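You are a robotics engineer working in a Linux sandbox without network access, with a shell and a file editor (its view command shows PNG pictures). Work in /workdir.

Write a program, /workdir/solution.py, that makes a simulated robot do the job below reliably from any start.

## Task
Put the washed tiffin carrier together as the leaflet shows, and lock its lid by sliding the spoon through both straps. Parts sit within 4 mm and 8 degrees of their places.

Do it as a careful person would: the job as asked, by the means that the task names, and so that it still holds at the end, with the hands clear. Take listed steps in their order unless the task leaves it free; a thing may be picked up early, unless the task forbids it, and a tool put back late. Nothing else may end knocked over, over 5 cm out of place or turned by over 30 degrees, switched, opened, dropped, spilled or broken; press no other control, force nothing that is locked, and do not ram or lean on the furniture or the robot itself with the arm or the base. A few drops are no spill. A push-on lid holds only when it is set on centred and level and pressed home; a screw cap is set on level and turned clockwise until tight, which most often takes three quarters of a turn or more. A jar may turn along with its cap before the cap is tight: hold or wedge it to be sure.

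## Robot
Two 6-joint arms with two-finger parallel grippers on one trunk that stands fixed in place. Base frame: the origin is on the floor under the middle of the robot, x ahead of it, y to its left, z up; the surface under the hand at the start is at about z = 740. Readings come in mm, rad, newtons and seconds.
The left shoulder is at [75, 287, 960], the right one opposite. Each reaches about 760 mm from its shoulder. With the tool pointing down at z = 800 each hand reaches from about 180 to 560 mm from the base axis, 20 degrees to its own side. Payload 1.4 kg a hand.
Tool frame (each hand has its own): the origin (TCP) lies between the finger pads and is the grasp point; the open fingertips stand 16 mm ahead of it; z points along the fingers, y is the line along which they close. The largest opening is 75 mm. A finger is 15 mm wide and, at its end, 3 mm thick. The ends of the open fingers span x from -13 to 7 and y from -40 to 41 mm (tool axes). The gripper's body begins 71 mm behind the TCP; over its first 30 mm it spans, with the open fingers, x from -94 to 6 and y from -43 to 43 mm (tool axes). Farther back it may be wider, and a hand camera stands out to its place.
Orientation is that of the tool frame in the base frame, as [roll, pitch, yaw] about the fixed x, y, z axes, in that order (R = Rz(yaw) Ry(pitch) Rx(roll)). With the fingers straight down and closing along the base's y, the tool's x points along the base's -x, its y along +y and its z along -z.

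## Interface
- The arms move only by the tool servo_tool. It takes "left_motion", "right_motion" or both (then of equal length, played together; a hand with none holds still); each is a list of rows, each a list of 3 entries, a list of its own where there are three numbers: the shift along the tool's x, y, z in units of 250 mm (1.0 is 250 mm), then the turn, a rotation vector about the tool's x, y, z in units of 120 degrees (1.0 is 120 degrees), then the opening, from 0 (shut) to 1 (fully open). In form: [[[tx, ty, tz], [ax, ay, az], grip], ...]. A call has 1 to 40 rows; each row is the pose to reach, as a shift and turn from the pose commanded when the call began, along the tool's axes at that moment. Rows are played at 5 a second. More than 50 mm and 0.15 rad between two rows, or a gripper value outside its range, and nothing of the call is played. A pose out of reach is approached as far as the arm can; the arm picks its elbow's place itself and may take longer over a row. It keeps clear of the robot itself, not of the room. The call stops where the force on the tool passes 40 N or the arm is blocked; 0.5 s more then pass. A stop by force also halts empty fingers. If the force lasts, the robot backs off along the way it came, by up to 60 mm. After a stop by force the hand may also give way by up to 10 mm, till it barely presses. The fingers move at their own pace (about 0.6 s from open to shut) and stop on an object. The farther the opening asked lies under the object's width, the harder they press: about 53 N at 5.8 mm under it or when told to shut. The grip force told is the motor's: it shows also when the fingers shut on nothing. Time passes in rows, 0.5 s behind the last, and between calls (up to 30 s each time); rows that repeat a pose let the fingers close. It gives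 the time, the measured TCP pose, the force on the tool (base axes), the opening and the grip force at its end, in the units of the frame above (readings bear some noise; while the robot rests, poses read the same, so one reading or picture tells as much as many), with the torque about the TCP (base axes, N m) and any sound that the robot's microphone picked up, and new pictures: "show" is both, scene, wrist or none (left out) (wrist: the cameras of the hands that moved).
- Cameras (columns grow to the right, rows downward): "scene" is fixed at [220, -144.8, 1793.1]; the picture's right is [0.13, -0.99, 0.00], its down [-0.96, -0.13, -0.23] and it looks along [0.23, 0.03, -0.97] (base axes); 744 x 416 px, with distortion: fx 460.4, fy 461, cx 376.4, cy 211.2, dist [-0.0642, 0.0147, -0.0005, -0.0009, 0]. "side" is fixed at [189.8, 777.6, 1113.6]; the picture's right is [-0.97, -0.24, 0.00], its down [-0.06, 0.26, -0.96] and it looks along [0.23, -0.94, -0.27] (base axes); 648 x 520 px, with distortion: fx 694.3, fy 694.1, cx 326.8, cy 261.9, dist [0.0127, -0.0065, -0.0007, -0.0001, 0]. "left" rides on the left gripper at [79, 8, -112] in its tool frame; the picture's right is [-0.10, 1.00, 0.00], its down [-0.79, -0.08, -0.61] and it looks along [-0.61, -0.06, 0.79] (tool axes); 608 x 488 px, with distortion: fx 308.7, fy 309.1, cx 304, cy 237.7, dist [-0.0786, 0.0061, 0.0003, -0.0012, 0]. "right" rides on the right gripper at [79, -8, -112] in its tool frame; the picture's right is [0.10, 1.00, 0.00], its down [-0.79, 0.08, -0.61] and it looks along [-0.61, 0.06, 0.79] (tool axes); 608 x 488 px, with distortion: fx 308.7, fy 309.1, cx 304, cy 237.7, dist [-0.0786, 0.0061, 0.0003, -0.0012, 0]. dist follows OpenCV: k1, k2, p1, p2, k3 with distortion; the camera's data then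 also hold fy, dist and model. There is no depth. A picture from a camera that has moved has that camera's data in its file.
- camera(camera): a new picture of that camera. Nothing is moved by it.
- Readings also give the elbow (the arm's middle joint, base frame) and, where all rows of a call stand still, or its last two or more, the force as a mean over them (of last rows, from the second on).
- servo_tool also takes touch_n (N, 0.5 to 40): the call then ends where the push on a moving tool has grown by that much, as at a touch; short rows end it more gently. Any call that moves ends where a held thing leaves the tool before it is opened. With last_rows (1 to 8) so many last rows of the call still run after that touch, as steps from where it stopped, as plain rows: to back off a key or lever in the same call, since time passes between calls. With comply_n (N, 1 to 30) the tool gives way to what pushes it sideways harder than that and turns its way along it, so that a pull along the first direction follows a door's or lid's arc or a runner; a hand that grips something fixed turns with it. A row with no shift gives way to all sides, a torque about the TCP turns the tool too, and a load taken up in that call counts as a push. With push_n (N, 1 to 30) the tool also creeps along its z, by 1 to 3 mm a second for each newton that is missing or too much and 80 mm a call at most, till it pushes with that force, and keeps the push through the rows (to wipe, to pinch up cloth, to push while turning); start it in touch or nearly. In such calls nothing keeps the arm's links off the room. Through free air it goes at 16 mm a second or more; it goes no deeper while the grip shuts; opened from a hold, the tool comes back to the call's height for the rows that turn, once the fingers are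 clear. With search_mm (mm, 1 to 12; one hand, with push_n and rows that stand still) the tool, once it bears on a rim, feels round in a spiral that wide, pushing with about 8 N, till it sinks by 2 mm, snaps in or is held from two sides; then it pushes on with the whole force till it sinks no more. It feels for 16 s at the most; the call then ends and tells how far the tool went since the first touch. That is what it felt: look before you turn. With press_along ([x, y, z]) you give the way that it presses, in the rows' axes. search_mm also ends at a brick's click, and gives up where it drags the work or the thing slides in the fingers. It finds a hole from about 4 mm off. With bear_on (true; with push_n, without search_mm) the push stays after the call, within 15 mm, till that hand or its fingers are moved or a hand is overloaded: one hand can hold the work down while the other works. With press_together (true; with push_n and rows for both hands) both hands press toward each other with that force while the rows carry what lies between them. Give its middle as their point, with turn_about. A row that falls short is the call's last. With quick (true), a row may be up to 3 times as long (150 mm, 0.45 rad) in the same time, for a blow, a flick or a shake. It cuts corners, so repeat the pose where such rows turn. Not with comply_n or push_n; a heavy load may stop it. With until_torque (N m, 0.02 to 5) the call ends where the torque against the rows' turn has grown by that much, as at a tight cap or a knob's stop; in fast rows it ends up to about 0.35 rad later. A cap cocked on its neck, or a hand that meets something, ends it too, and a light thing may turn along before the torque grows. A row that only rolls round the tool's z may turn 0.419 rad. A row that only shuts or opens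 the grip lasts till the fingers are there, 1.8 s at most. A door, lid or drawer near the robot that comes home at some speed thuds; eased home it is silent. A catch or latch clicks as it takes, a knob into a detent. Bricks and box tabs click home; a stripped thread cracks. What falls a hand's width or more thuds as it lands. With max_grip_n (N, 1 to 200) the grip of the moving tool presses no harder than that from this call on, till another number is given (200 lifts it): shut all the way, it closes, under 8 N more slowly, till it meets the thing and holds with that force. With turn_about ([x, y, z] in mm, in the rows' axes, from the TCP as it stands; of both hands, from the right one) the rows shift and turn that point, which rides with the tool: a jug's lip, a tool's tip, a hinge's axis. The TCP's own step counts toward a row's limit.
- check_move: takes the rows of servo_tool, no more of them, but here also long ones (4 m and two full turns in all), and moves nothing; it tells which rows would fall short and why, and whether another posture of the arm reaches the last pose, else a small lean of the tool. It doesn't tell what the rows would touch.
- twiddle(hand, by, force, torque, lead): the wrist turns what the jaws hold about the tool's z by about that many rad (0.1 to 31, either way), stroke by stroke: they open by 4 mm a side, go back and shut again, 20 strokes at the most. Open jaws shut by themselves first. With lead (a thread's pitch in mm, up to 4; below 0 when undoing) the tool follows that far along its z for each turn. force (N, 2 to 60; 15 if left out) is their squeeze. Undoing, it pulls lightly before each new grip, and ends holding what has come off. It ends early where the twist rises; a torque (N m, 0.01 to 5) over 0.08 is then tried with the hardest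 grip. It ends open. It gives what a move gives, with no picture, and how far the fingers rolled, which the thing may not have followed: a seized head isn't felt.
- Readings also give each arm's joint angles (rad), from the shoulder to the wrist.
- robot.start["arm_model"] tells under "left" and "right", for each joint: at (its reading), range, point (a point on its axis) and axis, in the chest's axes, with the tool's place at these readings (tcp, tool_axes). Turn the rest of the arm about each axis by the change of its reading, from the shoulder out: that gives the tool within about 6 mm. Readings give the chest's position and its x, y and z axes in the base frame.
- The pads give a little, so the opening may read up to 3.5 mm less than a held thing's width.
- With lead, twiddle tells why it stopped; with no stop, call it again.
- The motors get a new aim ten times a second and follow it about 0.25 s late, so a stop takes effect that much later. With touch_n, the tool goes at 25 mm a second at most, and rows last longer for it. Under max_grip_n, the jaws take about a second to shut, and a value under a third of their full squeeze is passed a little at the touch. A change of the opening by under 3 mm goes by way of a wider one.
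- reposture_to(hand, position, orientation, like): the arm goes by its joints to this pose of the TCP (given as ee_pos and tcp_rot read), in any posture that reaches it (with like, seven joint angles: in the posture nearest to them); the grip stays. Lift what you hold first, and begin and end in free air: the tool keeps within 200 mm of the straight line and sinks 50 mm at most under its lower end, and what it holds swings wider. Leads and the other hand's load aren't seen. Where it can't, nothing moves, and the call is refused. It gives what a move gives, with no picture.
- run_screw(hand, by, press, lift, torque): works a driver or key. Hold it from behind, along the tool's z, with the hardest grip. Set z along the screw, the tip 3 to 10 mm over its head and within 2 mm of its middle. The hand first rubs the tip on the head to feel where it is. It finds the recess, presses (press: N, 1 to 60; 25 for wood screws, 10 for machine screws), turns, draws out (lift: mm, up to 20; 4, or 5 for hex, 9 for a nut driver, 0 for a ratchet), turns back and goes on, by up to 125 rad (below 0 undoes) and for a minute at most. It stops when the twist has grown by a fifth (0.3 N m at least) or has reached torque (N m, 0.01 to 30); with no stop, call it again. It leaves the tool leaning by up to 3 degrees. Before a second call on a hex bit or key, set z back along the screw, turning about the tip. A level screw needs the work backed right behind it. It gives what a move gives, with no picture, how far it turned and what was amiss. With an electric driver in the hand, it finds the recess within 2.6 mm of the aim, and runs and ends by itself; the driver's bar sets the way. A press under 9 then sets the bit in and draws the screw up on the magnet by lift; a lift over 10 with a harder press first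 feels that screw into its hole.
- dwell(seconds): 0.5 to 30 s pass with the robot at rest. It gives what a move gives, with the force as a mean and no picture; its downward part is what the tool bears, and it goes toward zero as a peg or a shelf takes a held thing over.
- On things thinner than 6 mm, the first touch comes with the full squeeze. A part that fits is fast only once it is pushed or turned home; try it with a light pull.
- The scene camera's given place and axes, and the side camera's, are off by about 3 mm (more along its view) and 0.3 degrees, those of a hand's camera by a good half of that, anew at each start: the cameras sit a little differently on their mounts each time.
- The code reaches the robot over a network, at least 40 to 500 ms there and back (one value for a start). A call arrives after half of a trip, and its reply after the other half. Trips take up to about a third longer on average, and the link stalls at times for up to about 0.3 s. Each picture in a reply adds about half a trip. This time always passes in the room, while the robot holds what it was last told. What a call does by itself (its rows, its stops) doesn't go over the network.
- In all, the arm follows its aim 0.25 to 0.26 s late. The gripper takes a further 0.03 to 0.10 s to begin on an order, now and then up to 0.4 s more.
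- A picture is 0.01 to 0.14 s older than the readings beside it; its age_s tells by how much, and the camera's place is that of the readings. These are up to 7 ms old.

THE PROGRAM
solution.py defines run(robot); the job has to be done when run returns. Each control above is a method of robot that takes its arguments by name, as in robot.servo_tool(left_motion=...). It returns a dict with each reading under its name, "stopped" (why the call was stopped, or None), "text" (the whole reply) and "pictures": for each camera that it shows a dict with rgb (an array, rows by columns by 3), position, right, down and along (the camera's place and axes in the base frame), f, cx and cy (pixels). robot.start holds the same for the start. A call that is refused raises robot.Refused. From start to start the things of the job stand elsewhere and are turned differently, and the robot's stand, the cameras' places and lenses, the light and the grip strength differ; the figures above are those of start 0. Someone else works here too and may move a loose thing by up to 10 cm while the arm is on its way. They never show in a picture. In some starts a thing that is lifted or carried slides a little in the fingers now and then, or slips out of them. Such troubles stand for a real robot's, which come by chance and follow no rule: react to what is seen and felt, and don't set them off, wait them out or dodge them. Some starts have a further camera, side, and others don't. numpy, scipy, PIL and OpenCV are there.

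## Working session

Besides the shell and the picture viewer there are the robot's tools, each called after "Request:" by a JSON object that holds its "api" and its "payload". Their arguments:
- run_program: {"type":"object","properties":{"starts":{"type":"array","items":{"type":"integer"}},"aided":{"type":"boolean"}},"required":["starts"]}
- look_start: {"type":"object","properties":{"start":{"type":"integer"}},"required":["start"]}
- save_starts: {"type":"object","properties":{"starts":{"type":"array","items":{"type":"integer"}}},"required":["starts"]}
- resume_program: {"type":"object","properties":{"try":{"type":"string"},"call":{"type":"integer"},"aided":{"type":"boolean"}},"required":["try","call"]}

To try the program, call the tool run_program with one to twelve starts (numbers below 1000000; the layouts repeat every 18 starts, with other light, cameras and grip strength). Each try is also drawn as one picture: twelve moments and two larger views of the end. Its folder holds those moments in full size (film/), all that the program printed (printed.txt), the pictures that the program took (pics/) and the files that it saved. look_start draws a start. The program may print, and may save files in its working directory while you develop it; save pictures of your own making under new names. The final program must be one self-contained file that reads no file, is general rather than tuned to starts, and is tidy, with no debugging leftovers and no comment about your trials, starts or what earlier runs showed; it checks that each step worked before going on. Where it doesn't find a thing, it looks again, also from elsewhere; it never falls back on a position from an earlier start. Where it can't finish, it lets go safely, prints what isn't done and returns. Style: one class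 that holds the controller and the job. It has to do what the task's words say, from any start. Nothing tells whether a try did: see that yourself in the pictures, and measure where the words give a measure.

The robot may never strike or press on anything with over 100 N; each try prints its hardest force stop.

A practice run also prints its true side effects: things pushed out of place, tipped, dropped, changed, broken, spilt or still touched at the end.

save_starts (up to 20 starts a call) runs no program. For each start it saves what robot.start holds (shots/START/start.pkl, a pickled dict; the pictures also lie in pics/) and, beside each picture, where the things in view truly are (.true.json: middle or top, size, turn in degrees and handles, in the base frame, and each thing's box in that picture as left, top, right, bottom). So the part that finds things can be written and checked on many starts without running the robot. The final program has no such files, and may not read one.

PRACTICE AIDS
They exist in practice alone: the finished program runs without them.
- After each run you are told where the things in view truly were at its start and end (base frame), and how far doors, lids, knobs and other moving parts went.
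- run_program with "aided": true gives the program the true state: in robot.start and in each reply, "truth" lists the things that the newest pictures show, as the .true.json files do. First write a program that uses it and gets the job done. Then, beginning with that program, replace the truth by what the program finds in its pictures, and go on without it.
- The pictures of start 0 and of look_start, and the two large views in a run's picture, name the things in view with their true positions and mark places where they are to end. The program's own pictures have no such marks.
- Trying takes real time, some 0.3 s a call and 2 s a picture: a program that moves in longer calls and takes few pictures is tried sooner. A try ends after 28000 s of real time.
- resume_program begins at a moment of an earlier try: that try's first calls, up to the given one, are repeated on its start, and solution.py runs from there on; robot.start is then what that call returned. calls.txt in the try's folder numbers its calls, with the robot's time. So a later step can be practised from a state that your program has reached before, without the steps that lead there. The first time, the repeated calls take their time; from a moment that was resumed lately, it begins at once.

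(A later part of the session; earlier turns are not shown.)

```bash
cd /workdir && cat src/g_job.py
```

```text
# ---------------------------------------------------------------- the robot and its job

PARKED = np.array([1.3, -0.3, 1.9, 1.3, 0.0, 0.0])
LOOKOUTS = [(0.6, 330), (0.0, 220), (0.0, 330), (0.7, 220), (-0.4, 330), (-0.5, 220)]  # rad inward, mm of reach
GEAR_PLAY = 0.0025  # rad
STIFFNESS = np.array([80, 80, 80, 10, 10, 10]) * 1000.0  # N mm per rad
STATION = np.array([425.0, -20.0])  # both arms reach well over a frame that stands here
FULL_OPENING = 75.0
OUTWARD = {"left": np.eye(6)[0], "right": -np.eye(6)[0]}  # the joints' way to swing an arm away from the other one
HANDOVERS = [shift(360, 0, TABLE + 260) @ turn(z=-side * 0.3) @ turn(x=side * np.pi / 2) for side in (1, -1)]

# Standard deviations of a pose (mm, rad): of a part just found, just pushed, just grasped, and sliding in the fingers.
FOUND = (6, 6, 0.3, 0.003, 0.003, 0.1)
BY_REST = (8, 8, 6, 0.05, 0.05, 0.1)
RELEASED = (1.5, 1.5, 1, 0.015, 0.015, 0.03)
UNSETTLED = (6, 6, 6, 0.12, 0.12, 0.15)
PUSHED = (3, 3, 0.05, 0.001, 0.001, 0.04)
SHAKEN = (0.8, 0.8, 0, 0, 0, 0.008)
GRASPED = (2, 2.5, 2, 0.06, 0.06, 0.08)
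SLID = (1.5, 0.4, 1.5, 0.015, 0.04, 0.015)

# How nearly a pose has to be met (mm, rad): by the fingers, by a part on its way and as it lands,
# by ears on the straps, by the spoon's tip before a slot and on its way in, and by its shaft in both slots.
FOR_FINGERS = np.array([1.5, 1.0, 1.5, 0.02, 0.03, 0.03])
FOR_PART = np.array([0.8, 0.8, 2.0, 0.025, 0.025, 0.03])
FOR_LANDING = np.array([0.7, 0.7, 1.1, 0.02, 0.02, 0.03])
FOR_EARS = np.array([0.5, 1.2, 2.0, 0.03, 0.02, 0.02])
FOR_TIP = np.array([2.5, 1.0, 0.5, 0.06, 0.01, 0.012])
FOR_THRUST = np.array([2.0, 1.5, 0.4, 0.1, 0.04, 0.03])
FOR_SHAFT = np.array([0.9, 3.0, 3.0, 0.1, 0.04, 0.04])


class TiffinPacker:
    """Keeps a belief of where arms, cameras and parts truly are, moves by it, and puts the carrier together.

    A step that does not work out raises RuntimeError; the part is then looked for and tried again.
    """

    def __init__(self, robot):
        self.robot, self.reading = robot, robot.start
        self.joints = {hand: inverse(hand, self.read_tool(hand)) for hand in HANDS}
        self.commands = dict(self.joints)
        self.past_headings = {hand: self.joints[hand][0] for hand in HANDS}
        self.leads = {hand: np.array([DEAD_BAND, DEAD_BAND]) for hand in HANDS}
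        self.openings = {hand: self.reading[hand + "_grip_width"] for hand in HANDS}
        self.off_centres = {hand: [] for hand in HANDS}  # how far aside each camera has seen its fingers meet
        self.jolted = set()

        pictures = robot.start["pictures"]
        self.gains = {camera: colour_gains(pictures[camera]) for camera in ("scene", *HANDS)}
        self.poses = {hand + " camera": inv(self.read_tool(hand)) @ camera_pose(pictures[hand]) for hand in HANDS}
        self.poses["scene camera"] = camera_pose(pictures["scene"])
        self.parents = {"left camera": "left", "right camera": "right", "scene camera": None}
        doubts = {"left": ARM_DOUBT, "right": ARM_DOUBT, "scene camera": [3, 3, 5, 0.006, 0.006, 0.006],
                  **{name: np.zeros(6) for name in ("left camera", "right camera", *SHAPES)}}
        ends = np.cumsum([len(doubt) for doubt in doubts.values()])
        self.slots = {name: slice(end - len(doubt), end) for (name, doubt), end in zip(doubts.items(), ends)}
        self.errors = np.zeros(ends[-1])
        self.doubt = np.diag(np.concatenate(list(doubts.values())) ** 2)
        self.table = self.bare = np.zeros(GRID.shape[:2], bool)
        self.clutter = self.rest = np.zeros((0, 3))
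        self.clear_opening = FULL_OPENING
        self.done, self.tried, self.alarms, self.gone = [], [], [], set()

    # ------------------------------------------------------------ the belief

    def read_tool(self, hand):
        axes = Rotation.from_euler("xyz", self.reading[hand + "_tcp_rot"]).as_matrix()
        return pose(self.reading[hand + "_ee_pos"], axes)

    def note(self, reading):
        """Takes in where the joints have got to; the first, which bears no weight, coasts on within its play."""
        self.reading = reading
        for hand in HANDS:
            joints = self.joints[hand] = inverse(hand, self.read_tool(hand))
            turned = np.clip(joints[0] - self.past_headings[hand], -GEAR_PLAY, GEAR_PLAY)
            self.past_headings[hand] = joints[0] - turned
            joints[0] += 0.4 * turned

    def locate(self, name, errors):
        """The pose of a hand, camera or part in the base frame, and its twist for each of the errors."""
        if name is None:
            return np.eye(4), np.zeros((6, len(errors)))
        slot = self.slots[name]
        parent, motion = self.locate(self.parents.get(name), errors)
        if name in HANDS:
            motion[:, slot] = error_twists(name, self.joints[name])
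            return true_tool(name, self.joints[name], errors[slot]), motion
        where = parent @ self.poses[name] @ nudge(errors[slot])
        motion[:, slot] = twists(where)
        return where, motion

    def where(self, name):
        return self.locate(name, self.errors)[0]

    def in_frame(self, name):
        return inv(self.where("frame")) @ self.where(name)

    def known(self):
        return [name for name in SHAPES if name in self.poses]

    def with_contents(self, name):
        return [name, *(other for other in self.known() if self.parents[other] == name)]

    def top(self):
        """What the frame looks like from above: its topmost tin or the lid, once it holds any."""
        return next((name for name in reversed(self.done) if name in EAR_UNDERSIDE), "frame")

    def load(self, hand):
        return next((name for name in self.known() if self.parents[name] == hand), None)

    def is_face_down(self, name):
        """Whether a part lies upside down, or is held by its underside."""
        return (self.poses[name][2, 2] > 0) == (self.parents[name] in HANDS)

    def lying(self, name, x, y, yaw):
        """A pose on the table for a part, the same way up as it is now."""
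        return on_table(name, x, y, yaw) @ (FACE_DOWN if self.is_face_down(name) else np.eye(4))

    def transform(self, slot, rows):
        """Replaces some errors by the given linear blend of all errors."""
        self.errors[slot] = rows @ self.errors
        self.doubt[slot] = rows @ self.doubt
        self.doubt[:, slot] = self.doubt @ rows.T

    def loosen(self, name, spread, pivot=None):
        """Allows for a part having moved, by a spread that is given in the axes of the pivot."""
        effect = inv(twists(self.where(name))) @ twists(self.where(pivot or name)) * spread
        self.doubt[self.slots[name], self.slots[name]] += effect @ effect.T

    def jostle(self):
        """Allows for the frame having been pushed, and its tins within their play."""
        self.loosen("frame", PUSHED)
        for name in self.done:
            self.loosen(name, SHAKEN)

    def assume(self, name, where, spread, parent=None):
        self.poses[name], self.parents[name] = where, parent
        self.transform(self.slots[name], np.zeros((6, len(self.errors))))
        self.loosen(name, spread)

    def attach(self, name, parent, spin=np.eye(4)):
        """From now on a part moves with a hand, with the frame or with nothing; spin renames its axes."""
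        (where, motion), (base, base_motion) = self.locate(name, self.errors), self.locate(parent, self.errors)
        where = where @ spin
        self.transform(self.slots[name], inv(twists(where)) @ (motion - base_motion))
        self.errors[self.slots[name]] = 0
        self.poses[name], self.parents[name] = inv(base) @ where, parent

    def snapshot(self):
        return dict(self.poses), dict(self.parents), self.errors.copy(), self.doubt.copy()

    def restore(self, snapshot):
        self.poses, self.parents, self.errors, self.doubt = (item.copy() for item in snapshot)

    # ------------------------------------------------------------ seeing

    def picture(self, camera):
        self.note(self.robot.dwell(seconds=0.5))
        return balanced(self.robot.camera(camera=camera)["pictures"][camera], self.gains[camera])

    def screens(self, camera, errors):
        """The pieces of the robot that may be in a camera's way, with their poses in its axes."""
        eye, screens = self.locate(camera + " camera", errors)[0], []
        for hand in HANDS:
            screens += hand_screens(self.locate(hand, errors)[0], self.reading[hand + "_grip_width"])
            if camera == "scene":
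                screens += arm_screens(hand, self.joints[hand])
        return [(shape, inv(eye) @ place) for shape, place in screens]

    def shows(self, camera, picture, points):
        """Tells which points lie within a picture and not behind the robot."""
        ahead = carry(inv(self.where(camera + " camera")), points).reshape(-1, 3)
        screened = cast(self.screens(camera, self.errors), ahead / ahead[:, 2:])[3] >= 0
        return (in_picture(picture, project(picture, ahead)) & ~screened).reshape(points.shape[:-1])

    def in_view(self, camera, picture, name):
        return self.shows(camera, picture, self.points_of(name)).mean() > 0.7

    def expect(self, camera, picture, errors):
        """The edges that a picture should show, and by how many pixels each of the errors moves them."""
        eye, eye_motion = self.locate(camera + " camera", errors)
        places, motions = zip(*(self.locate(name, errors) for name in self.known()))
        bodies = [(SHAPES[name], inv(eye) @ place) for name, place in zip(self.known(), places)]
        edges = visible_edges(picture, bodies, self.screens(camera, errors))
        pull = edges.pull @ eye[:3, :3].T
        wrench = np.c_[pull, np.cross(carry(eye, edges.middle), pull)]
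        return edges, np.einsum("ni,nij->nj", wrench, (np.array(motions) - eye_motion)[edges.owner])

    def fit(self, camera, picture, wanted=()):
        """If a picture shows the wanted parts, corrects the belief by it and gives the support of each part seen."""
        names = self.known()
        if not names:
            return {}
        values, vectors = np.linalg.eigh(self.doubt)
        root, z = vectors * np.sqrt(np.maximum(values, 0)), np.zeros(len(values))
        spread = None
        for share in (1.0, 0.6, 0.0, 0.0):
            edges, design = self.expect(camera, picture, self.errors + root @ z)
            if len(design) < 12:
                return {}
            design = design @ root
            own = edges.owner == np.arange(len(names))[:, None]
            spread = spread or max(np.percentile(norm(design[rows], axis=1), 85) for rows in own if rows.any())
            wide = np.clip(spread * share, 1.5, 18)
            offsets, merits = edge_candidates(picture, edges, int(2.7 * wide))
            blur = np.hypot(0.9, 0.3 * norm(edges.pull, axis=1, keepdims=True))
            design, offsets = design / blur, offsets / blur
            weights = 0.5 * np.minimum(1, norm(edges.along, axis=1) / 8)
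            weights *= np.minimum(1, 50 / (own @ weights + 1e-9))[edges.owner]
            some = slice(None, None, len(design) // 400 + 1 if share else 1)
            tries, finest = (int(25 * wide), 1.2) if share else (1, 0.8)
            z, trust = match_edges(design[some], offsets[some], merits[some], weights[some], z, tries,
                                   np.geomspace(0.8 + 0.4 * wide, finest, 3))
        stack = np.isin(names, ["frame", *self.done])
        own[stack] = own[stack].any(0) & (edges.radius > 53 * bool(self.done))
        supports = np.array([support(trust[rows], edges.radius[rows], name != "frame" and not self.parents[name])
                             for name, rows in zip(names, own)])
        if self.parents.get("spoon"):
            supports[names.index("spoon")] += 0.08  # from close by, many of its edges run pink on pink
        seen = supports > SEEN
        if not seen.any() or not all(seen[names.index(name)] for name in wanted):
            return {}
        gone = {name for name, rows in zip(names, own) if rows.sum() >= 20 and trust[rows].mean() < GONE}
        self.gone = (self.gone | gone) - set(itertools.compress(names, seen))
        some = seen[edges.owner]
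        z, trust = match_edges(design[some], offsets[some], merits[some], weights[some], z, 1, [0.8])
        stiffness = (design[some].T * trust * weights[some]) @ design[some] / 0.8 ** 2 + np.eye(len(z))
        self.errors, self.doubt = self.errors + root @ z, root @ inv(stiffness) @ root.T
        for name in names:
            self.attach(name, self.parents[name])
            self.loosen(name, (0.1, 0.1, 0.03, 3e-4, 3e-4, 1e-3))
        return {name: share for name, share in zip(names, supports) if share > SEEN}

    def look(self, camera, *wanted, picture=None):
        """Tells whether the wanted parts are seen about where they should be, or else pushed or slid down."""
        picture, before = picture or self.picture(camera), self.snapshot()
        held = [name for name in wanted if self.parents[name] in HANDS]
        best, outcome = 0, before
        for slack, slid in [(0, 0), (1, 0), (1.5, 0)] + [(1, 10), (1, 20), (1, 30), (1, 40)] * bool(held):
            for name in wanted:
                if name in held:
                    self.poses[name] = shift(*-slid * self.where(self.parents[name])[2, :3]) @ self.poses[name]
                    self.loosen(name, 4 * slack * np.array(SLID), self.parents[name])
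                else:
                    self.loosen(name, slack * np.array(FOUND if name == "frame" else UNSETTLED))
            seen = self.fit(camera, picture, wanted)
            share = min(seen.get(name, 0) for name in held or wanted)
            if share > best + 0.1:
                best, outcome = share, self.snapshot()
            if best > (LIKELY if held else 0):
                break
            self.restore(before)
        self.restore(outcome)
        return best > 0

    def sight(self, hand, name):
        """Finds a standing part again, and tells whether the hand's camera did so without any arm moving."""
        picture = self.picture(hand)
        seen = self.look(hand, name, picture=picture) or bool(self.search(hand, picture, [name]))
        if name == "spoon" and not self.parents[name] and not self.is_face_down(name):
            self.check_face(hand, picture)
        if not seen:
            self.find([name])
        return seen

    def check_face(self, camera, picture):
        """Makes sure that the spoon lies face up: only then does its bowl show a light rim."""
        eye, where = self.where(camera + " camera"), self.where("spoon")
        bowl = carry(where @ shift(101), rings((15.3, 13), 4.4, range(0, 360, 10)) * (1.4, 1, 1))
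        rim, inside = glimpse(picture, eye, picture["rgb"], bowl)[:, 2].reshape(2, -1)
        if self.shows(camera, picture, bowl).mean() > 0.9 and np.median(rim - 1.03 * inside) < 0:
            face_up = self.fit(camera, picture, ["spoon"]).get("spoon", 0)
< truncated lines 274-731 >
...give.hand, give.goal @ give.hold), alone=False)
        self.check_hold(give.hand, name)
        self.swing_out(hand, -0.52)
        for gap in (hover(name), 0):
            self.check_hold(hand, name)
            tool = self.where(name) @ shift(z=gap) @ take.hold
            self.glide(hand, tool, 12)
        self.settle(hand, tool, tool, FOR_FINGERS, 4)
        self.grip(hand, 0)
        if self.is_empty(hand):
            raise RuntimeError(f"the fingers have missed the {name}")
        self.grip(give.hand, give.opening)
        self.clear_opening = take.opening
        self.attach(name, hand)
        self.loosen(name, GRASPED, hand)
        self.swing_out(give.hand, 0.7)
        self.check_hold(hand, name)

    def middles(self, name):
        """What a part has to be centred on: the frame, and the tin too if it lies loose in one."""
        others = ["frame", self.top()] if name in INSERTS else ["frame"]
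        return np.array([self.in_frame(other)[:2, 3] for other in others])

    def seat(self, name, x=0.0, y=0.0, z=0.0):
        return self.where("frame") @ shift(*self.middles(name).mean(0) + (x, y), SEATS[name] + z)

    def height(self, name):
        return self.in_frame(name)[2, 3] - SEATS[name]

    def thread(self, hand, name):
        """Brings both ears of a held tin or lid down over the straps."""
        ears, touch = shift(z=EAR_UNDERSIDE[name]), STRAP_TOP - EAR_UNDERSIDE[name] - SEATS[name]
        for aside in (0, 0, 1.2, -1.2):
            self.put(hand, name, self.seat(name, z=touch + 6), 2 * FOR_EARS, ears)
            self.check_hold(hand, name, "frame")
            self.put(hand, name, self.seat(name, aside, z=touch + 3), FOR_EARS, ears)
            self.put(hand, name, self.seat(name, aside, z=touch - 7))
            self.jostle()
            self.check_hold(hand, name, "frame")
            if self.height(name) + STRAP_OUTSIDE * abs(self.in_frame(name)[2, 0]) < touch - 2:
                return
        raise RuntimeError(f"the ears of the {name} do not go over the straps")

    def centre(self, hand, name, height, tolerance):
        """Brings a held part to some height over its seat, after a look from just above that."""
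        self.put(hand, name, self.seat(name, z=height + 4), 1.5 * tolerance)
        self.jostle()
        self.loosen(name, SLID, hand)
        self.fit(hand, self.picture(hand))
        self.put(hand, name, self.seat(name, z=height), tolerance)

    def lower(self, hand, name):
        """Lowers a held part between the straps; one without ears is not pressed down, which would make it skid."""
        self.come_over(hand, self.seat(name) @ inv(self.poses[name]), STRAP_TOP + 20 - SEATS[name])
        self.check_hold(hand, name, "frame")
        self.put(hand, name, self.seat(name, z=STRAP_TOP + 8 - SEATS[name]), 3 * FOR_PART)
        if name in EAR_UNDERSIDE:
            self.thread(hand, name)
        if self.height(name) > 55:
            self.centre(hand, name, 45, FOR_PART)
        if name in INSERTS:
            self.centre(hand, name, 1.3, FOR_LANDING)
            return
        if self.height(name) > 18:
            self.centre(hand, name, 8, FOR_PART)
        for x, y in ((0, 0), (0, 2.5), (0, -2.5), (2, 0), (-2, 0)):
            self.put(hand, name, self.seat(name, x, y, -3))
            if self.height(name) < 1.8:
                break

    def stand_by(self, helper, hand):
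        """Brings the free hand's camera to where it sees both slots from the side."""
        slots = self.seat("spoon", 25)
        tools, costs = [], []
        views = itertools.product(range(-150, 151, 15), (15, 22, 30), (230, 255, 280), (30, 40, 50, 60))
        for bearing, rise, distance, tilt in views:
            eye = rings([distance * np.cos(rise * DEG)], distance * np.sin(rise * DEG), [bearing])[0]
            tools.append(slots @ pose(eye) @ pointing((bearing + 180) * DEG, tilt * DEG) @ shift(-79, 0, 112))
            costs.append(((abs(bearing) - 95) / 25) ** 2 + rise / 15 + distance / 60 + max(66 - rise - tilt, 0))
        postures = self.joints_for(helper, np.array(tools))
        others = [carry(self.seat("spoon", x) @ inv(self.poses["spoon"]), HAND_BULK) for x in (0, 80, SPOON_START)]
        obstacles = np.concatenate([self.obstacles(), *others])
        for k in np.argsort(costs + strain(postures)):
            if (leeway(postures[k]) > 0 and room(tools[k], postures[k, 5], FULL_OPENING, obstacles) > 18
                    and trunk_slack(helper, postures[k], FULL_OPENING) > 14):
                self.openings[helper] = FULL_OPENING
                self.doubt[self.slots[helper], self.slots[helper]] += np.diag(0.4 * ARM_DOUBT) ** 2
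                return self.travel(helper, postures[k], alone=False)
        raise RuntimeError("no place to watch the spoon from")

    def check_spoon(self, hand, helper):
        """Places the spoon by both cameras: its own hand's sees best across, the helper's in height and length."""
        self.jostle()
        self.loosen("spoon", SLID, hand)
        self.look(hand, "spoon")
        self.loosen("spoon", (1, 0, 1, 0, 0.02, 0))
        if not self.look(helper, "spoon", "frame"):
            raise RuntimeError("lost sight of the spoon or the frame")

    def locks(self, name):
        """Whether a part is the spoon, and so near a slot that it may only be moved along itself."""
        x, y, _ = self.in_frame(name)[:3, 3]
        return name == "spoon" and abs(x) < SPOON_START - 10 and abs(y) < 25 and abs(self.height(name)) < 15

    def through(self, strap_face):
        """Whether the spoon's tip has passed a strap, and that by its slot."""
        x, y, z = carry(inv(self.in_frame("spoon")), (strap_face, 0, SEATS["spoon"] + SLOT_PLAY))
        return x > 4 - SPOON_TIP and abs(y) < 6 and abs(z) < 6

    def slide(self, hand, name):
        """Slides the held spoon through the near strap, under the handle and through the far strap."""
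        tip, helper = shift(-SPOON_TIP), HANDS[hand == "left"]
        if not self.locks(name):
            self.come_over(hand, self.seat(name, SPOON_START) @ inv(self.poses[name]), 20)
        self.stand_by(helper, hand)
        self.check_spoon(hand, helper)
        for strap_face in (STRAP_OUTSIDE, -STRAP_INSIDE):
            touch, lifts = strap_face + SPOON_TIP, [0, 0, 1.2, -1.2]
            while not self.through(strap_face):
                if not lifts:
                    raise RuntimeError("the spoon does not go into the slot")
                lift = SLOT_PLAY + lifts.pop(0)
                if self.in_frame(name)[0, 3] < touch + 3:
                    self.put(hand, name, self.where(name) @ shift(touch + 12 - self.in_frame(name)[0, 3]))
                self.put(hand, name, self.seat(name, touch + 12, z=lift), 2 * FOR_TIP, tip, 8)
                self.check_spoon(hand, helper)
                self.put(hand, name, self.seat(name, touch + 5, z=lift), FOR_TIP, tip)
                inside = self.seat(name, touch - 8, z=lift)
                self.settle(hand, inside @ inv(self.poses[name]), inside @ tip, FOR_THRUST, 1)
                self.check_spoon(hand, helper)
        for _ in range(3):
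            if abs(self.in_frame(name)[0, 3]) > 1.3:
                self.put(hand, name, self.seat(name, z=1), FOR_SHAFT)
                self.check_spoon(hand, helper)

    def sits(self, name):
        where = self.in_frame(name)
        rise, lean = (3.5, 6 * DEG) if name == "spoon" else (2.4, 2.5 * DEG)
        return (norm(where[:2, 3] - self.middles(name), axis=1).max() < (2.5 if name == "cup" else 3.2)
                and abs(self.height(name)) < rise and lean_of(where) < lean
                and abs(wrap(yaw_of(where), 2 * np.pi / FOLDS[name])) < 6 * DEG)

    def install(self, name):
        """Takes a part from wherever it is to its place in the frame, and tells whether it sits there."""
        if self.with_contents("frame") == ["frame"] and not any(self.station_frame() for _ in range(4)):
            raise RuntimeError("the frame does not stand where it can be filled")
        if self.parents[name] == "frame" and self.inspect(name):
            return True
        if self.is_face_down(name):
            self.turn_over(name)
            return False
        if self.parents[name] not in HANDS:
            self.pick(name, self.seats(name))
        plan = self.route(name, self.seats(name))
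        if not plan.direct:
            self.set_down(name, plan)
            return False
        hand = plan.hand
        self.attach(name, hand, turn(z=yaw_of(self.where("frame")) - yaw_of(plan.goal)))
        (self.slide if name == "spoon" else self.lower)(hand, name)
        self.grip(hand, self.clear_opening)
        self.attach(name, "frame")
        self.loosen(name, RELEASED)
        self.jostle()
        self.rise(hand, max(60, TABLE + STRAP_TOP + 25 - self.where(hand)[2, 3]))
        return all(self.look(camera, name) for camera in (HANDS if name == "spoon" else [hand])) and self.sits(name)

    def inspect(self, name):
        """Takes a second look, from both sides, at a part in the frame that did not seem to sit."""
        seen = False
        self.loosen(name, 2 * np.array(RELEASED))
        for hand in HANDS:
            self.view_of(hand, name)
            seen |= self.look(hand, name)
        if not seen:
            self.attach(name, None)
            raise RuntimeError(f"the {name} is not seen in the frame")
        return self.sits(name)

    def move_to(self, name, goals):
        if self.parents[name] not in HANDS:
            self.pick(name, goals)
        self.set_down(name, self.route(name, goals))

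    def station_frame(self):
        """Tells whether the frame stands free, in reach of both arms and in line with the spoon; else sees to it."""
        efforts = {name: self.effort(name) for name in ORDER[:-1] if self.parents[name] is None}
        in_way = {name: ndimage.distance_transform_edt(~footprint(self.points_of(name)), CELL) < 76 for name in efforts}
        frame, spoon = self.where("frame"), self.where("spoon")
        by_bowl = np.min([norm(GRID - carry(spoon, (x, 0, 0)), axis=2) for x in (100, 160)], 0) < 130
        cost = ((norm(GRID[..., :2] - STATION, axis=2) / 45) ** 2 + 8 * by_bowl
                + sum(in_way[name] * (1.3 + effort / 10) for name, effort in efforts.items()))
        room_cost = cost + 100 * (self.elbow_room("frame", *efforts) < 70)
        bowl_side = np.pi / 2 * np.sign(spoon[1, 0])
        here = np.unravel_index(norm(GRID - frame[:3, 3], axis=2).argmin(), cost.shape)
        good = (not self.parents["frame"] and cost[here] < room_cost.min() + 2.5
                and abs(wrap(yaw_of(frame) - bowl_side, np.pi)) < 35 * DEG)
        cell = here if good else np.unravel_index(ndimage.maximum_filter(room_cost, 3).argmin(), cost.shape)
        station = GRID[cell][:2]
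        if not self.parents["frame"]:
            hemmed = self.hemmed_in(on_table("frame", *station, yaw_of(frame) if good else bowl_side), efforts)
            to_clear = [name for name in efforts if in_way[name][cell] or name in hemmed]
            if to_clear or not good:
                for name in [*filter(None, map(self.load, HANDS)), *to_clear]:
                    self.move_to(name, self.spare_places(name, station))
        if not good:
            goals = [(on_table("frame", *station, side + off * DEG), (off / 15) ** 2)
                     for side in (bowl_side, -bowl_side) for off in range(-30, 31, 10)]
            self.move_to("frame", [(goal, shift(z=40) @ goal, dislike) for goal, dislike in goals])
        elif np.cos(yaw_of(frame) - bowl_side) < 0:
            self.attach("frame", None, turn(z=np.pi))
        return good

    def back_off(self, hand):
        """Brings a hand, with what it holds, into free air; gives the name of a part that it has lost."""
        name = self.load(hand)
        self.grip(hand, self.openings[hand])
        lost = name if self.is_empty(hand) else None
        if lost:
            self.attach(name, None)
        elif name:
            self.loosen(name, SLID, hand)
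            self.look(hand, name)
            if self.locks(name):
                self.put(hand, name, self.where(name) @ shift(SPOON_START - self.in_frame(name)[0, 3]))
        if not self.load(hand):
            self.grip(hand, max(self.openings[hand], self.clear_opening))
        lowest = self.where(self.load(hand) or hand)[2, 3]
        self.rise(hand, TABLE + STRAP_TOP + 20 - lowest)
        return lost

    def recover(self):
        """After a mishap: lifts the hands clear and finds out where everything is."""
        for hand in HANDS:
            if not self.is_parked(hand):
                lost = self.back_off(hand)
                if lost in ORDER and norm(self.in_frame(lost)[:2, 3]) < 30:
                    self.assume(lost, shift(z=SEATS[lost]) @ turn(z=yaw_of(self.in_frame(lost))), UNSETTLED, "frame")
                    if not self.look(hand, lost):
                        self.attach(lost, None)
        self.take_stock()

    def take_stock(self):
        """Checks that the standing parts are where they are believed to be, and finds those that are not."""
        self.park(*HANDS)
        picture = self.picture("scene")
        seen = self.fit("scene", picture)
        missing = [name for name in self.known() if name not in seen and not self.parents[name]]
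        if missing:
            self.find(missing)

    def insist(self, name):
        """Works at one part till it sits."""
        troubles = []
        for _ in range(10):
            try:
                if troubles and troubles[-1]:
                    self.recover()
                if troubles[-2:] == [True, True] and self.parents[name] in HANDS:
                    self.move_to(name, self.spare_places(name))
                if self.install(name):
                    return
                troubles.append(False)
            except (RuntimeError, self.robot.Refused) as trouble:
                print(f"Trying again: {trouble}.")
                troubles.append(True)
        raise RuntimeError(f"the {name} could not be put in its place")

    def let_go(self):
        """Sets down whatever the hands still hold, and takes them out of the way."""
        for hand in HANDS:
            with contextlib.suppress(RuntimeError, self.robot.Refused):
                if not self.is_parked(hand):
                    self.back_off(hand)
                if name := self.load(hand):
                    self.move_to(name, self.spare_places(name))
                self.park(hand)

    def run(self):
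        try:
            self.survey()
            for name in ORDER:
                self.insist(name)
                self.done.append(name)
            self.park(*HANDS)
        except (RuntimeError, self.robot.Refused) as trouble:
            self.let_go()
            print(f"Stopped: {trouble}. Not done: {', '.join(name for name in ORDER if name not in self.done)}.")


def run(robot):
    TiffinPacker(robot).run()
```

```bash
cd /workdir && sed -n 272,520p src/g_job.py
```

```text
        if self.shows(camera, picture, bowl).mean() > 0.9 and np.median(rim - 1.03 * inside) < 0:
            face_up = self.fit(camera, picture, ["spoon"]).get("spoon", 0)
            if self.try_out(camera, picture, "spoon", where, max(face_up, LIKELY), FACE_DOWN):
                raise RuntimeError("the spoon lies face down")

    def check_table(self):
        """Makes sure that no standing part has left its place, as far as the cameras see past the arms."""
        self.fit("scene", self.picture("scene"))
        for name in sorted(self.gone):
            if not self.parents[name] and self.alarms.count(name) < 2:
                self.alarms.append(name)
                raise RuntimeError(f"the {name} is not where it was")

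    def search(self, camera, picture, names):
        """Looks all over a picture for parts that stand on the table; gives the names of those it finds."""
        seen = self.fit(camera, picture)
        taken = [name for name in seen if name not in names and not self.parents[name]]
        eye, maps = self.where(camera + " camera"), paint_maps(picture)
        table = GRID[self.table | table_cells(wood_cells(picture, eye, maps))]

        def free(name, places):
            for other in taken:
                places = places[norm(places[:, :2] - self.where(other)[:2, 3], axis=1) > CORES[name] + CORES[other]]
            return places

        def guesses(name):
            shown = self.top() if name == "frame" else name
            rise = SEATS[shown] if shown != name else 0
            places = free(name, table) + (0, 0, REST_HEIGHT if name == "spoon" else rise)
            return [(score, name, shift(z=-rise) @ where) for score, where in spot(picture, eye, maps, shown, places)]

        for enough in (SURE, LIKELY):
            for _, name, where in sorted((guess for name in names if name not in taken for guess in guesses(name)),
                                         key=lambda guess: -guess[0]):
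                if (name not in taken and len(free(name, where[None, :3, 3]))
                        and self.try_out(camera, picture, name, where, enough)):
                    taken.append(name)
        return [name for name in names if name in taken]

    def try_out(self, camera, picture, name, where, enough, spin=np.eye(4)):
        """Keeps a guess at a part's pose if the picture bears it out well enough."""
        before, spread = self.snapshot(), FOUND
        if name == "frame" and name in self.poses and where[:2, 0] @ self.where(name)[:2, 0] < 0:
            where = where @ turn(z=np.pi)
        if name == "spoon" and len(self.rest):
            if part_gap(carry(inv(where), self.rest), name).min() > 0:
                where = on_table(name, *where[:2, 3], yaw_of(where))
            else:
                where, spread = shift(z=-4) @ where, BY_REST
        self.assume(name, where @ spin, spread)
        if (self.fit(camera, picture, [name]).get(name, 0) > enough and self.in_view(camera, picture, name)
                and (name not in TINS or tin_at(picture, self.where(camera + " camera"), self.where(name)) == name)):
            return True
        self.restore(before)
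        return False

    def view_of(self, hand, name):
        """Brings a hand's camera to where it looks steeply down on a part, as near as the arm reaches."""
        x, y, z = self.where(name)[:3, 3] - ROOT[hand]
        reach, level = np.clip(np.hypot(x, y) - 75, 260, 430), max(z + 70, TABLE + STRAP_TOP + 40 - ROOT[hand][2])
        self.travel(hand, looking_down(hand, np.arctan2(y, x), reach, level))

    def look_round(self, hand, lookout, missing=()):
        """Takes a picture from high up and searches it for the parts that are missing or not where they should be.

        Gives the picture, and the parts that it shows.
        """
        inward, reach = lookout
        self.travel(hand, looking_down(hand, inward if hand == "right" else -inward, reach, 40))
        picture = self.picture(hand)
        seen = self.fit(hand, picture)
        astray = {name for name in self.known()
                  if name not in seen and not self.parents[name] and self.in_view(hand, picture, name)}
        found = self.search(hand, picture, sorted({*missing, *astray})) if missing or astray else []
        return picture, {*found, *(name for name in seen if seen[name] > LIKELY)}

    def find(self, names):
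        """Finds parts with the scene camera, and what that does not show with the hands' cameras."""
        self.park(*HANDS)
        picture = self.picture("scene")
        missing = set(names) - set(self.search("scene", picture, names))
        for lookout, hand in itertools.product(LOOKOUTS, HANDS):
            if missing:
                missing -= self.look_round(hand, lookout, missing)[1]
                self.park(hand)
        if missing:
            raise RuntimeError("cannot find: " + ", ".join(sorted(missing)))
        return picture

    def chart(self, camera, picture):
        """The cells where a picture shows wood, those that the parts hide in it, and those that it covers at all."""
        eye, hidden = self.where(camera + " camera"), False
        for points in [carry(self.where("spoon"), SPOON_REST), *map(self.points_of, SHAPES)]:
            hidden |= footprint(eye[:3, 3] + (points - eye[:3, 3]) * (TABLE - eye[2, 3]) / (points[:, 2:] - eye[2, 3]))
        return np.array([wood_cells(picture, eye, paint_maps(picture)), ndimage.binary_dilation(hidden, iterations=2),
                         self.shows(camera, picture, GRID)])

    def survey(self):
        """Finds the parts, the bare table and the things to keep off, and lets each arm learn its errors."""
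        charts = wood, hidden, covered = self.chart("scene", self.find(list(SHAPES)))
        for lookout, hand in itertools.product(LOOKOUTS[:4], HANDS):
            workplace = footprint(np.concatenate([self.points_of(name) for name in SHAPES]))
            if lookout == LOOKOUTS[0] or covered[ndimage.binary_dilation(workplace, iterations=10)].mean() < 0.98:
                picture, seen = self.look_round(hand, lookout)
                if len(seen) > 1:
                    charts |= self.chart(hand, picture) & ~covered
        self.table, self.rest = table_cells(wood), carry(self.where("spoon"), SPOON_REST)
        clear = self.table & (wood | hidden)
        self.bare, self.clutter = clear & ~footprint(self.rest), np.r_[clutter(clear), self.rest]

    # ------------------------------------------------------------ moving

    def send(self, hand, commands):
        """Plays commanded postures as rows."""
        way, before = [self.commands[hand]], self.joints[hand]
        for command in commands:
            move = inv(forward(hand, way[-1])) @ forward(hand, command)
            count = int(max(norm(move[:3, 3]) / 46, norm(rotvec(move)) / 0.14)) + 1
            way += list(np.linspace(way[-1], command, count + 1)[1:])
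        grip, trouble = min(1.0, self.openings[hand] / FULL_OPENING), None
        while len(way) > 1 and not trouble:
            rows = [as_row(move, grip) for move in inv(forward(hand, way[0])) @ forward(hand, way[1:41])]
            self.note(self.robot.servo_tool(**{hand + "_motion": rows}))
            way = way[len(rows):]
            self.commands[hand], trouble = way[0], self.reading["stopped"]
            if "out of reach" in self.reading["text"]:
                self.jolted.add(hand)
                if (abs(way[0] - self.joints[hand]) > DEAD_BAND + 0.035).any():
                    trouble = trouble or "the robot is in its own way"
        kept = np.exp(-abs(self.joints[hand] - before).max() / 0.5)
        wander = self.slots[hand].start + np.arange(18, 24)
        self.transform(wander, kept * np.eye(len(self.errors))[wander])
        self.doubt[wander, wander] += (1 - kept ** 2) * WANDER ** 2
        if trouble:
            self.commands[hand] = self.joints[hand]
            self.jolted.add(hand)
            raise RuntimeError(f"the {hand} hand did not get there: {trouble}")

    def sag(self, hand, joints):
        """How far the weight of what a hand carries pulls each joint from its command."""
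        name = self.load(hand)
        if not name:
            return np.zeros(6)
        weight = sum(WEIGHTS[part] for part in self.with_contents(name))
        return weight * levers(*linkage(hand, joints), self.poses[name][:3, 3]) / STIFFNESS

    def follow(self, hand, way, learn=True):
        """Moves through postures, leading each joint by as much as its friction holds it back.

        In the end the leads are taken back, so that the friction holds each joint still.
        """
        commands, last, sense = [], self.joints[hand], np.zeros(6)
        down, up = self.leads[hand]
        for joints in way:
            moving = abs(joints - last) > np.where(np.sign(joints - last) == sense, 0, 0.0008)
            sense, last = np.where(moving, np.sign(joints - last), sense), np.where(moving, joints, last)
            at_rest = last + (up - down) / 2 - self.sag(hand, last)
            commands.append(at_rest + sense * (up + down) / 2)
        self.send(hand, np.clip(commands + commands[-1:] * 5 + [at_rest], JOINT_LOW, JOINT_HIGH))
        if learn and hand not in self.jolted:
            short = np.clip((way[-1] - self.joints[hand]) * sense, -0.008, 0.008)
            leads = self.leads[hand] + 0.4 * short * np.array([sense < 0, sense > 0])
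            self.leads[hand] = np.clip(leads, DEAD_BAND - 0.016, DEAD_BAND + 0.016)

    def resync(self, hand):
        """After a stop it is not known what the arm was last told, so it is told to be where it is."""
        if hand in self.jolted:
            here = self.read_tool(hand)
            try:
                self.reading = self.robot.reposture_to(hand=hand, position=self.reading[hand + "_ee_pos"],
                                                       orientation=self.reading[hand + "_tcp_rot"],
                                                       like=self.reading[hand + "_joint angles"])
            except self.robot.Refused:
                return
            self.commands[hand] = inverse(hand, here)
            self.jolted.discard(hand)
            self.grip(hand, self.openings[hand])

    def grip(self, hand, opening):
        self.openings[hand] = opening
        self.send(hand, [self.commands[hand]] * 4)

    def joints_for(self, hand, tool):
        return true_inverse(hand, tool, self.errors[self.slots[hand]])

    def glide(self, hand, tool, step=20, learn=True):
        """Moves the tool to a pose in a straight line."""
        start = self.where(hand)
        move = inv(start) @ tool
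        way = self.joints_for(hand, np.array([start @ nudge(part * np.r_[move[:3, 3], rotvec(move)])
                                              for part in np.linspace(0, 1, 7)[1:]]))
        if leeway(way).min() < -0.03:
            raise RuntimeError(f"the {hand} hand does not reach")
        self.follow(hand, paced(hand, [self.joints[hand], *way], step), learn)

    def settle(self, hand, tool, spot_on, tolerance, tries=8):
        """Trims the tool's pose till it is met at a given spot, with as few joints as will do."""
        scale = inv(twists(spot_on)) / tolerance[:, None]
        for _ in range(tries):
            miss = inv(spot_on) @ tool @ inv(self.where(hand)) @ spot_on
            miss = np.r_[miss[:3, 3], rotvec(miss)] / tolerance
            if abs(miss).max() < 1:
                break
            _, points, axes = linkage(hand, self.joints[hand])
            joints = trim(self.joints[hand], scale @ np.c_[np.cross(points, axes), axes].T, miss)
            self.follow(hand, np.linspace(self.joints[hand], joints, 4)[1:], learn=tries > 1)

    def points_of(self, name):
        return carry(self.where(name), OUTLINES[name])

    def obstacles(self, *apart_from):
        ignored = [other for name in apart_from if name for other in self.with_contents(name)]
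        points = [self.points_of(name) for name in self.known() if name not in ignored]
        return np.concatenate([TRUNK, self.clutter, *points])

    def travel(self, hand, joints, alone=True):
        """Goes to a posture by the lowest way that keeps the hand and its load off everything else."""
        other, name = HANDS[hand == "left"], self.load(hand)
        if alone:
            self.park(other)
        self.resync(hand)
        load = name and (name, self.poses[name])
        obstacles = np.r_[self.obstacles(name), carry(self.where(other), HAND_BULK)]
        ways = []
        for level in range(800, 1050, 30):
            postures = raised(hand, self.joints[hand], level) + raised(hand, joints, level)[::-1]
            way = np.r_[[postures[0]], paced(hand, postures, 20)]
            tools = true_tool(hand, way, self.errors[self.slots[hand]])
            gaps = np.array([room(tool, q[5], self.openings[hand], obstacles, load) for tool, q in zip(tools, way)])
            steps = np.arange(len(way))
            wanted = np.minimum(22, np.minimum(gaps[0] + 3 * steps, gaps[-1] + 3 * steps[::-1]) - 2)
            ways.append(((np.maximum(wanted - gaps, 0) ** 2).sum() + level / 10, level, postures))
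            if (gaps >= wanted).all():
                break
        self.follow(hand, paced(hand, min(ways)[2], 25 if name else 36))

    def is_parked(self, hand):
        return abs(self.joints[hand] - PARKED).max() < 0.1

    def park(self, *hands):
        """Takes hands out of the way; one that carries something stays over its side of the table."""
        for hand in hands:
            if self.load(hand):
                self.travel(hand, np.r_[0, raised(hand, self.joints[hand], 960)[-1][1:]], alone=False)
            elif not self.is_parked(hand):
                self.travel(hand, PARKED, alone=False)

    def come_over(self, hand, tool, rise):
        """Travels to above a pose of the tool, or as near to that as the arm reaches."""
```

```bash
cd /workdir && sed -n 520,735p src/g_job.py; cat dev/build.py dev/drop2.py dev/sp.sh dev/rs.sh
```

```text
        """Travels to above a pose of the tool, or as near to that as the arm reaches."""
        joints = np.clip(self.joints_for(hand, tool), JOINT_LOW, JOINT_HIGH)
        self.travel(hand, raised(hand, joints, forward(hand, joints)[2, 3] + rise)[-1])

    def rise(self, hand, by):
        level = forward(hand, self.joints[hand])[2, 3] + max(by, 5)
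        self.follow(hand, paced(hand, raised(hand, self.joints[hand], level), 18))

    def swing_out(self, hand, by):
        self.follow(hand, paced(hand, [self.joints[hand], self.joints[hand] + by * OUTWARD[hand]], 25))

    # ------------------------------------------------------------ planning

    def seats(self, name):
        """The poses in the frame that a part may be brought to, and how high over them it has to come in."""
        seat = self.where("frame") @ shift(z=SEATS[name])
        if name == "spoon":
            return [(seat, seat @ shift(SPOON_START, 0, 20), 0)]
        turned = [seat @ turn(z=spin) for spin in np.linspace(0, 2 * np.pi, min(FOLDS[name], 24), endpoint=False)]
        return [(goal, shift(z=STRAP_TOP + 12 - SEATS[name]) @ goal, 0) for goal in turned]

    def plan(self, name, source, goals):
        """The best hand and hold to take a part from a pose, or as it is held, to one of some goals; or None."""
        holder = self.parents[name] if self.parents[name] in HANDS and source is None else None
        options = grasps(name)
        if holder:
            options = SimpleNamespace(holds=inv(self.poses[name])[None], openings=[self.clear_opening], costs=[0])
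        ends, entries, costs = map(np.array, zip(*goals))
        obstacles, ranked = self.obstacles(name), []
        for hand in [holder] if holder else HANDS:
            total = costs[:, None] + options.costs + np.maximum(*(
                strain(self.joints_for(hand, poses[:, None] @ options.holds)) for poses in (ends, entries)))
            if not holder:
                total += np.maximum(*(strain(self.joints_for(hand, shift(z=z) @ source @ options.holds))
                                      for z in (0, hover(name) + 5)))
            ranked += [(total[g, k], hand, g, k) for g, k in np.argwhere(np.isfinite(total))]

        def squeeze(hand, k, start, end):
            tools = np.linspace(start, end, int(norm(end - start) / 25) + 2) @ options.holds[k]
            postures, opening = self.joints_for(hand, tools), options.openings[k]
            gap = min(room(tool, joints[5], opening, obstacles) for tool, joints in zip(tools, postures))
            slack = min(trunk_slack(hand, joints, opening) for joints in postures)
            return (max(14 - gap, 0) / 6) ** 2 + (max(15 - slack, 0) / 3) ** 2 if min(gap, slack) > 1.5 else np.inf

        @functools.cache
        def at_source(hand, k):
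            tool = source @ options.holds[k]
            if carry(tool, FINGERTIPS)[:, 2].min() < TABLE - 4:
                return np.inf
            again = sum(np.exp(-norm((earlier - tool) * (50, 50, 50, 1)) / 25) for earlier in self.tried)
            return squeeze(hand, k, source, shift(z=35) @ source) + 2 * again

        best, least = None, 45
        for cost, hand, g, k in sorted(ranked)[:3000]:
            if not holder and cost < least:
                cost += at_source(hand, k)
            if cost < least:
                cost += squeeze(hand, k, ends[g], entries[g])
            if cost < least:
                best = SimpleNamespace(cost=cost, hand=hand, hold=options.holds[k], opening=options.openings[k],
                                       goal=ends[g], index=g)
                least = cost - 0.2
        return best

    def route(self, name, goals):
        """A plan to one of the goals or, if that is much easier, to a place where the part can be taken anew."""
        source = None if self.parents[name] in HANDS else self.where(name)
        plan = self.plan(name, source, goals)
        if not plan or (plan.cost > 7 and not self.locks(name)):
            onward = [(place, self.plan(name, place[0], goals)) for place in self.spare_places(name)[:36]]
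            stopovers = [(goal, entry, cost + plan.cost + 5) for (goal, entry, cost), plan in onward if plan]
            plan = self.plan(name, source, goals + stopovers)
        if not plan:
            raise RuntimeError(f"no way to bring the {name} to its place")
        plan.direct = plan.index < len(goals)
        return plan

    def effort(self, name):
        """How hard it is to take up a standing part."""
        where = self.where(name)
        plan = self.plan(name, where, [(where, shift(z=40) @ where, 0)])
        return plan.cost if plan else 200

    def hemmed_in(self, stand, efforts):
        """The parts that would take far more effort once the frame has a stand and is filled as far as their turn."""
        before, names = self.snapshot(), []
        self.assume("frame", stand, FOUND)
        for name in efforts:
            if self.effort(name) > efforts[name] + 15:
                names.append(name)
            self.assume(name, shift(z=SEATS[name]), FOUND, "frame")
        self.restore(before)
        return names

    def elbow_room(self, *apart_from):
        """For each cell, the distance to the nearest thing or to the table's edge."""
        free = self.bare.copy()
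        for name in self.known():
            if name not in apart_from and self.parents[name] is None:
                free &= ~footprint(self.points_of(name))
        return ndimage.distance_transform_edt(free, CELL)

    def spare_places(self, name, keep_clear=None):
        """Goals on the bare table for a part: roomy ones, near to the part and handy for an arm."""
        spare = self.elbow_room(name) - min(SIZES[name].radius, 64)
        if keep_clear is not None:
            spare = np.minimum(spare, norm(GRID[..., :2] - keep_clear, axis=2) - 78 - max(SIZES[name].radius, 50))
        reach = np.min([norm(GRID - ROOT[hand], axis=2) for hand in HANDS], 0)
        cost = ((np.maximum(20 - spare, 0) / 10) ** 2 + np.where(spare < 3, np.inf, 0) + ((reach - 420) / 110) ** 4
                + norm(GRID - self.where(name)[:3, 3], axis=2) / 400)
        goals = []
        while cost.min() < 10 and len(goals) < 72:
            place = GRID.reshape(-1, 3)[cost.argmin()]
            for yaw in range(0, 360, 30):
                goal = self.lying(name, *place[:2], yaw * DEG)
                goals.append((goal, shift(z=40) @ goal, cost.min()))
            cost[norm(GRID - place, axis=2) < 70] = np.inf
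        if not goals:
            raise RuntimeError(f"no room to set the {name} down")
        return goals

    # ------------------------------------------------------------ handling

    def pick(self, name, goals):
        """Takes a part up with a hold that suits one of the goals."""
        for _ in range(5):
            plan, source = self.route(name, goals), self.where(name)
            hand, hold, self.clear_opening = plan.hand, plan.hold, plan.opening
            self.openings[hand] = max(plan.opening, 50)
            self.tried.append(source @ hold)
            self.come_over(hand, source @ hold, max(70, hover(name) + 20))
            if self.sight(hand, name) and norm((self.where(name) @ hold - source @ hold)[:3, 3] * (1, 1, 3)) < 12:
                break
        else:
            raise RuntimeError(f"the {name} does not stay where it is seen")
        self.check_table()
        aim, closing = hold @ shift(y=-np.median(self.off_centres[hand] or 0)), (source @ hold)[:3, 1]
        self.openings[hand], above = plan.opening, pose(hover(name) * ((0, 0, 1) - closing[2] * closing))
        self.glide(hand, above @ self.where(name) @ aim)
        self.loosen(name, (1, 1, 0, 0, 0, 0.01))
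        if not self.look(hand, name):
            raise RuntimeError(f"the {name} has gone")
        tool = self.where(name) @ aim
        self.settle(hand, above @ tool, above @ tool, FOR_FINGERS * (3, 2, 4, 3, 3, 3), 2)
        self.glide(hand, tool, 12)
        self.settle(hand, tool, tool, FOR_FINGERS, 4)
        if norm((self.where(hand) - tool)[:3, 3]) > 6:
            raise RuntimeError(f"the fingers do not get round the {name}")
        self.grip(hand, 0)
        if self.is_empty(hand):
            raise RuntimeError(f"the fingers have missed the {name}")
        if name == "spoon" and self.reading[hand + "_grip_width"] < plan.opening - 30:
            raise RuntimeError("the spoon has turned on its edge between the fingers")
        lift = STRAP_TOP + 12 - self.in_frame(name)[2, 3] if self.parents[name] == "frame" else 35
        self.attach(name, hand)
        self.loosen(name, GRASPED, hand)
        if not self.locks(name):
            self.rise(hand, lift)
        self.check_hold(hand, name)
        self.off_centres[hand].append(np.clip((self.poses[name] @ hold @ shift(z=8))[1, 3], -4.5, 4.5))

    def is_empty(self, hand):
        return self.reading[hand + "_grip_width"] < 1

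    def check_hold(self, hand, name, *others):
        self.loosen(name, SLID, hand)
        if not self.look(hand, name, *others):
            raise RuntimeError(f"lost sight of the {' or the '.join((name, *others))}")

    def put(self, hand, name, goal, tolerance=None, spot_on=np.eye(4), step=14):
        """Moves a held part to a pose in a straight line, and trims it there if a tolerance is given."""
        tool = goal @ inv(self.poses[name])
        self.glide(hand, tool, step, learn=tolerance is not None)
        if tolerance is not None:
            self.settle(hand, tool, goal @ spot_on, tolerance)

    def set_down(self, name, plan):
        """Stands a held part on the table."""
        hand = plan.hand
        goal = shift(z=max(0, TABLE + 2 - carry(plan.goal @ plan.hold, FINGERTIPS)[:, 2].min())) @ plan.goal
        self.come_over(hand, goal @ plan.hold, 60)
        self.loosen(name, SLID, hand)
        self.look(hand, name)
        self.check_table()
        self.put(hand, name, shift(z=5) @ goal, 2 * FOR_PART)
        self.put(hand, name, shift(z=-2) @ goal)
        self.grip(hand, self.clear_opening)
        where = self.where(name)
        self.assume(name, self.lying(name, *where[:2, 3], yaw_of(where)), FOUND)
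        self.rise(hand, 70)
        self.sight(hand, name)

    def turn_over(self, name):
        """Rights a spoon that lies face down: one hand holds it out on its edge, and the other takes it from there."""
        takes = [(place, plan) for place in HANDOVERS if (plan := self.plan(name, place, self.seats(name)))]
        if not takes:
            raise RuntimeError(f"no way to turn the {name} over")
        goals = [(place, place, plan.cost) for place, plan in takes]
        if self.parents[name] not in HANDS:
            self.pick(name, goals)
        give = self.route(name, goals)
        if give.direct:
            self.hand_over(name, give, takes[give.index][1])
        else:
            self.set_down(name, give)

    def hand_over(self, name, give, take):
        """Passes a held part to the other hand; give is the plan to where they meet, take the plan from there on."""
        hand, self.openings[take.hand] = take.hand, take.opening
        meeting = self.joints_for(hand, give.goal @ take.hold)
        self.travel(hand, meeting + 0.7 * OUTWARD[hand])
        self.travel(give.hand, self.joints_for(give.hand, give.goal @ give.hold), alone=False)
        self.check_hold(give.hand, name)
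        self.swing_out(hand, -0.52)
        for gap in (hover(name), 0):
            self.check_hold(hand, name)
import glob,sys,pickle
s=''.join(open(f).read() for f in sorted(glob.glob('/workdir/src/*.py')))
if 'final' not in sys.argv: s+=open('/workdir/dev/debug.py').read()
if 'resume' in sys.argv:
    d=sorted(glob.glob(f'/workdir/runs/{sys.argv[2]}*'),key=len)[0]; n=int(sys.argv[3])
    s+='RESUME=%r\n'%pickle.dumps(pickle.load(open(d+'/look%03d.pkl'%n,'rb'))[2])
    print(d.split('/')[-1],'call',[l for l in open(d+'/calls.txt') if 'camera' in l][n].strip())
open('/workdir/solution.py','w').write(s); compile(s,'solution.py','exec'); print(len(s.splitlines()),'lines')

# ======== development: let the spoon fall rolled over, to exercise the recovery
_D=TiffinPacker
class TiffinPacker(_D):
    def slide(self,h,n):
        if not hasattr(_G,'rng'):
            r=_G.rng=np.random.default_rng(int(list(self.robot.start['pictures'].values())[0]['rgb'].astype(np.int64).sum()))
            obs=self.obstacles(n); f=self.where('frame')
            for k in range(40000):
                T=shift(r.uniform(330,480),r.uniform(-260,160),TABLE+r.uniform(120,130+k/100))@turn(z=r.uniform(-np.pi,np.pi))@turn(x=r.choice([-1,1])*r.uniform(93,115)*DEG)
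                tool=T@inv(self.poses[n]); q=self.joints_for(h,tool); P=carry(T,OUTLINES[n])
                if leeway(q)>0.1 and norm(P[:,:2]-f[:2,3],axis=1).min()>75 and P[:,0].min()>self.rest[:,0].mean()-20 and room(tool,q[5],50,obs)>20 and trunk_slack(h,q,50)>20 and carry(tool,HAND_BULK)[:,2].min()>TABLE+25: break
            else: _say('!! no drop pose'); return _D.slide(self,h,n)
            self.travel(h,q); self.grip(h,50); self.openings[h]=0; _say('STOP dropped',n,_p(self.where(n)))
            raise RuntimeError('dropped '+n)
        return _D.slide(self,h,n)
grep "^ *> \(pick\|set_down\|turn\|slide\|find\)\|!!\|STOP\|JUMP\|plan\|grip.* 0 ->\|FAIL\|END\|Error\|REACH" runs/$1*/log.txt | awk '{k=$1; if(k!=p || k !~ /fit#|REACH|plan/) print; p=k}' | cut -c1-130 | head -${2:-40}
python3 dev/build.py resume $1 $2 && cat dev/drop2.py >> solution.py
```

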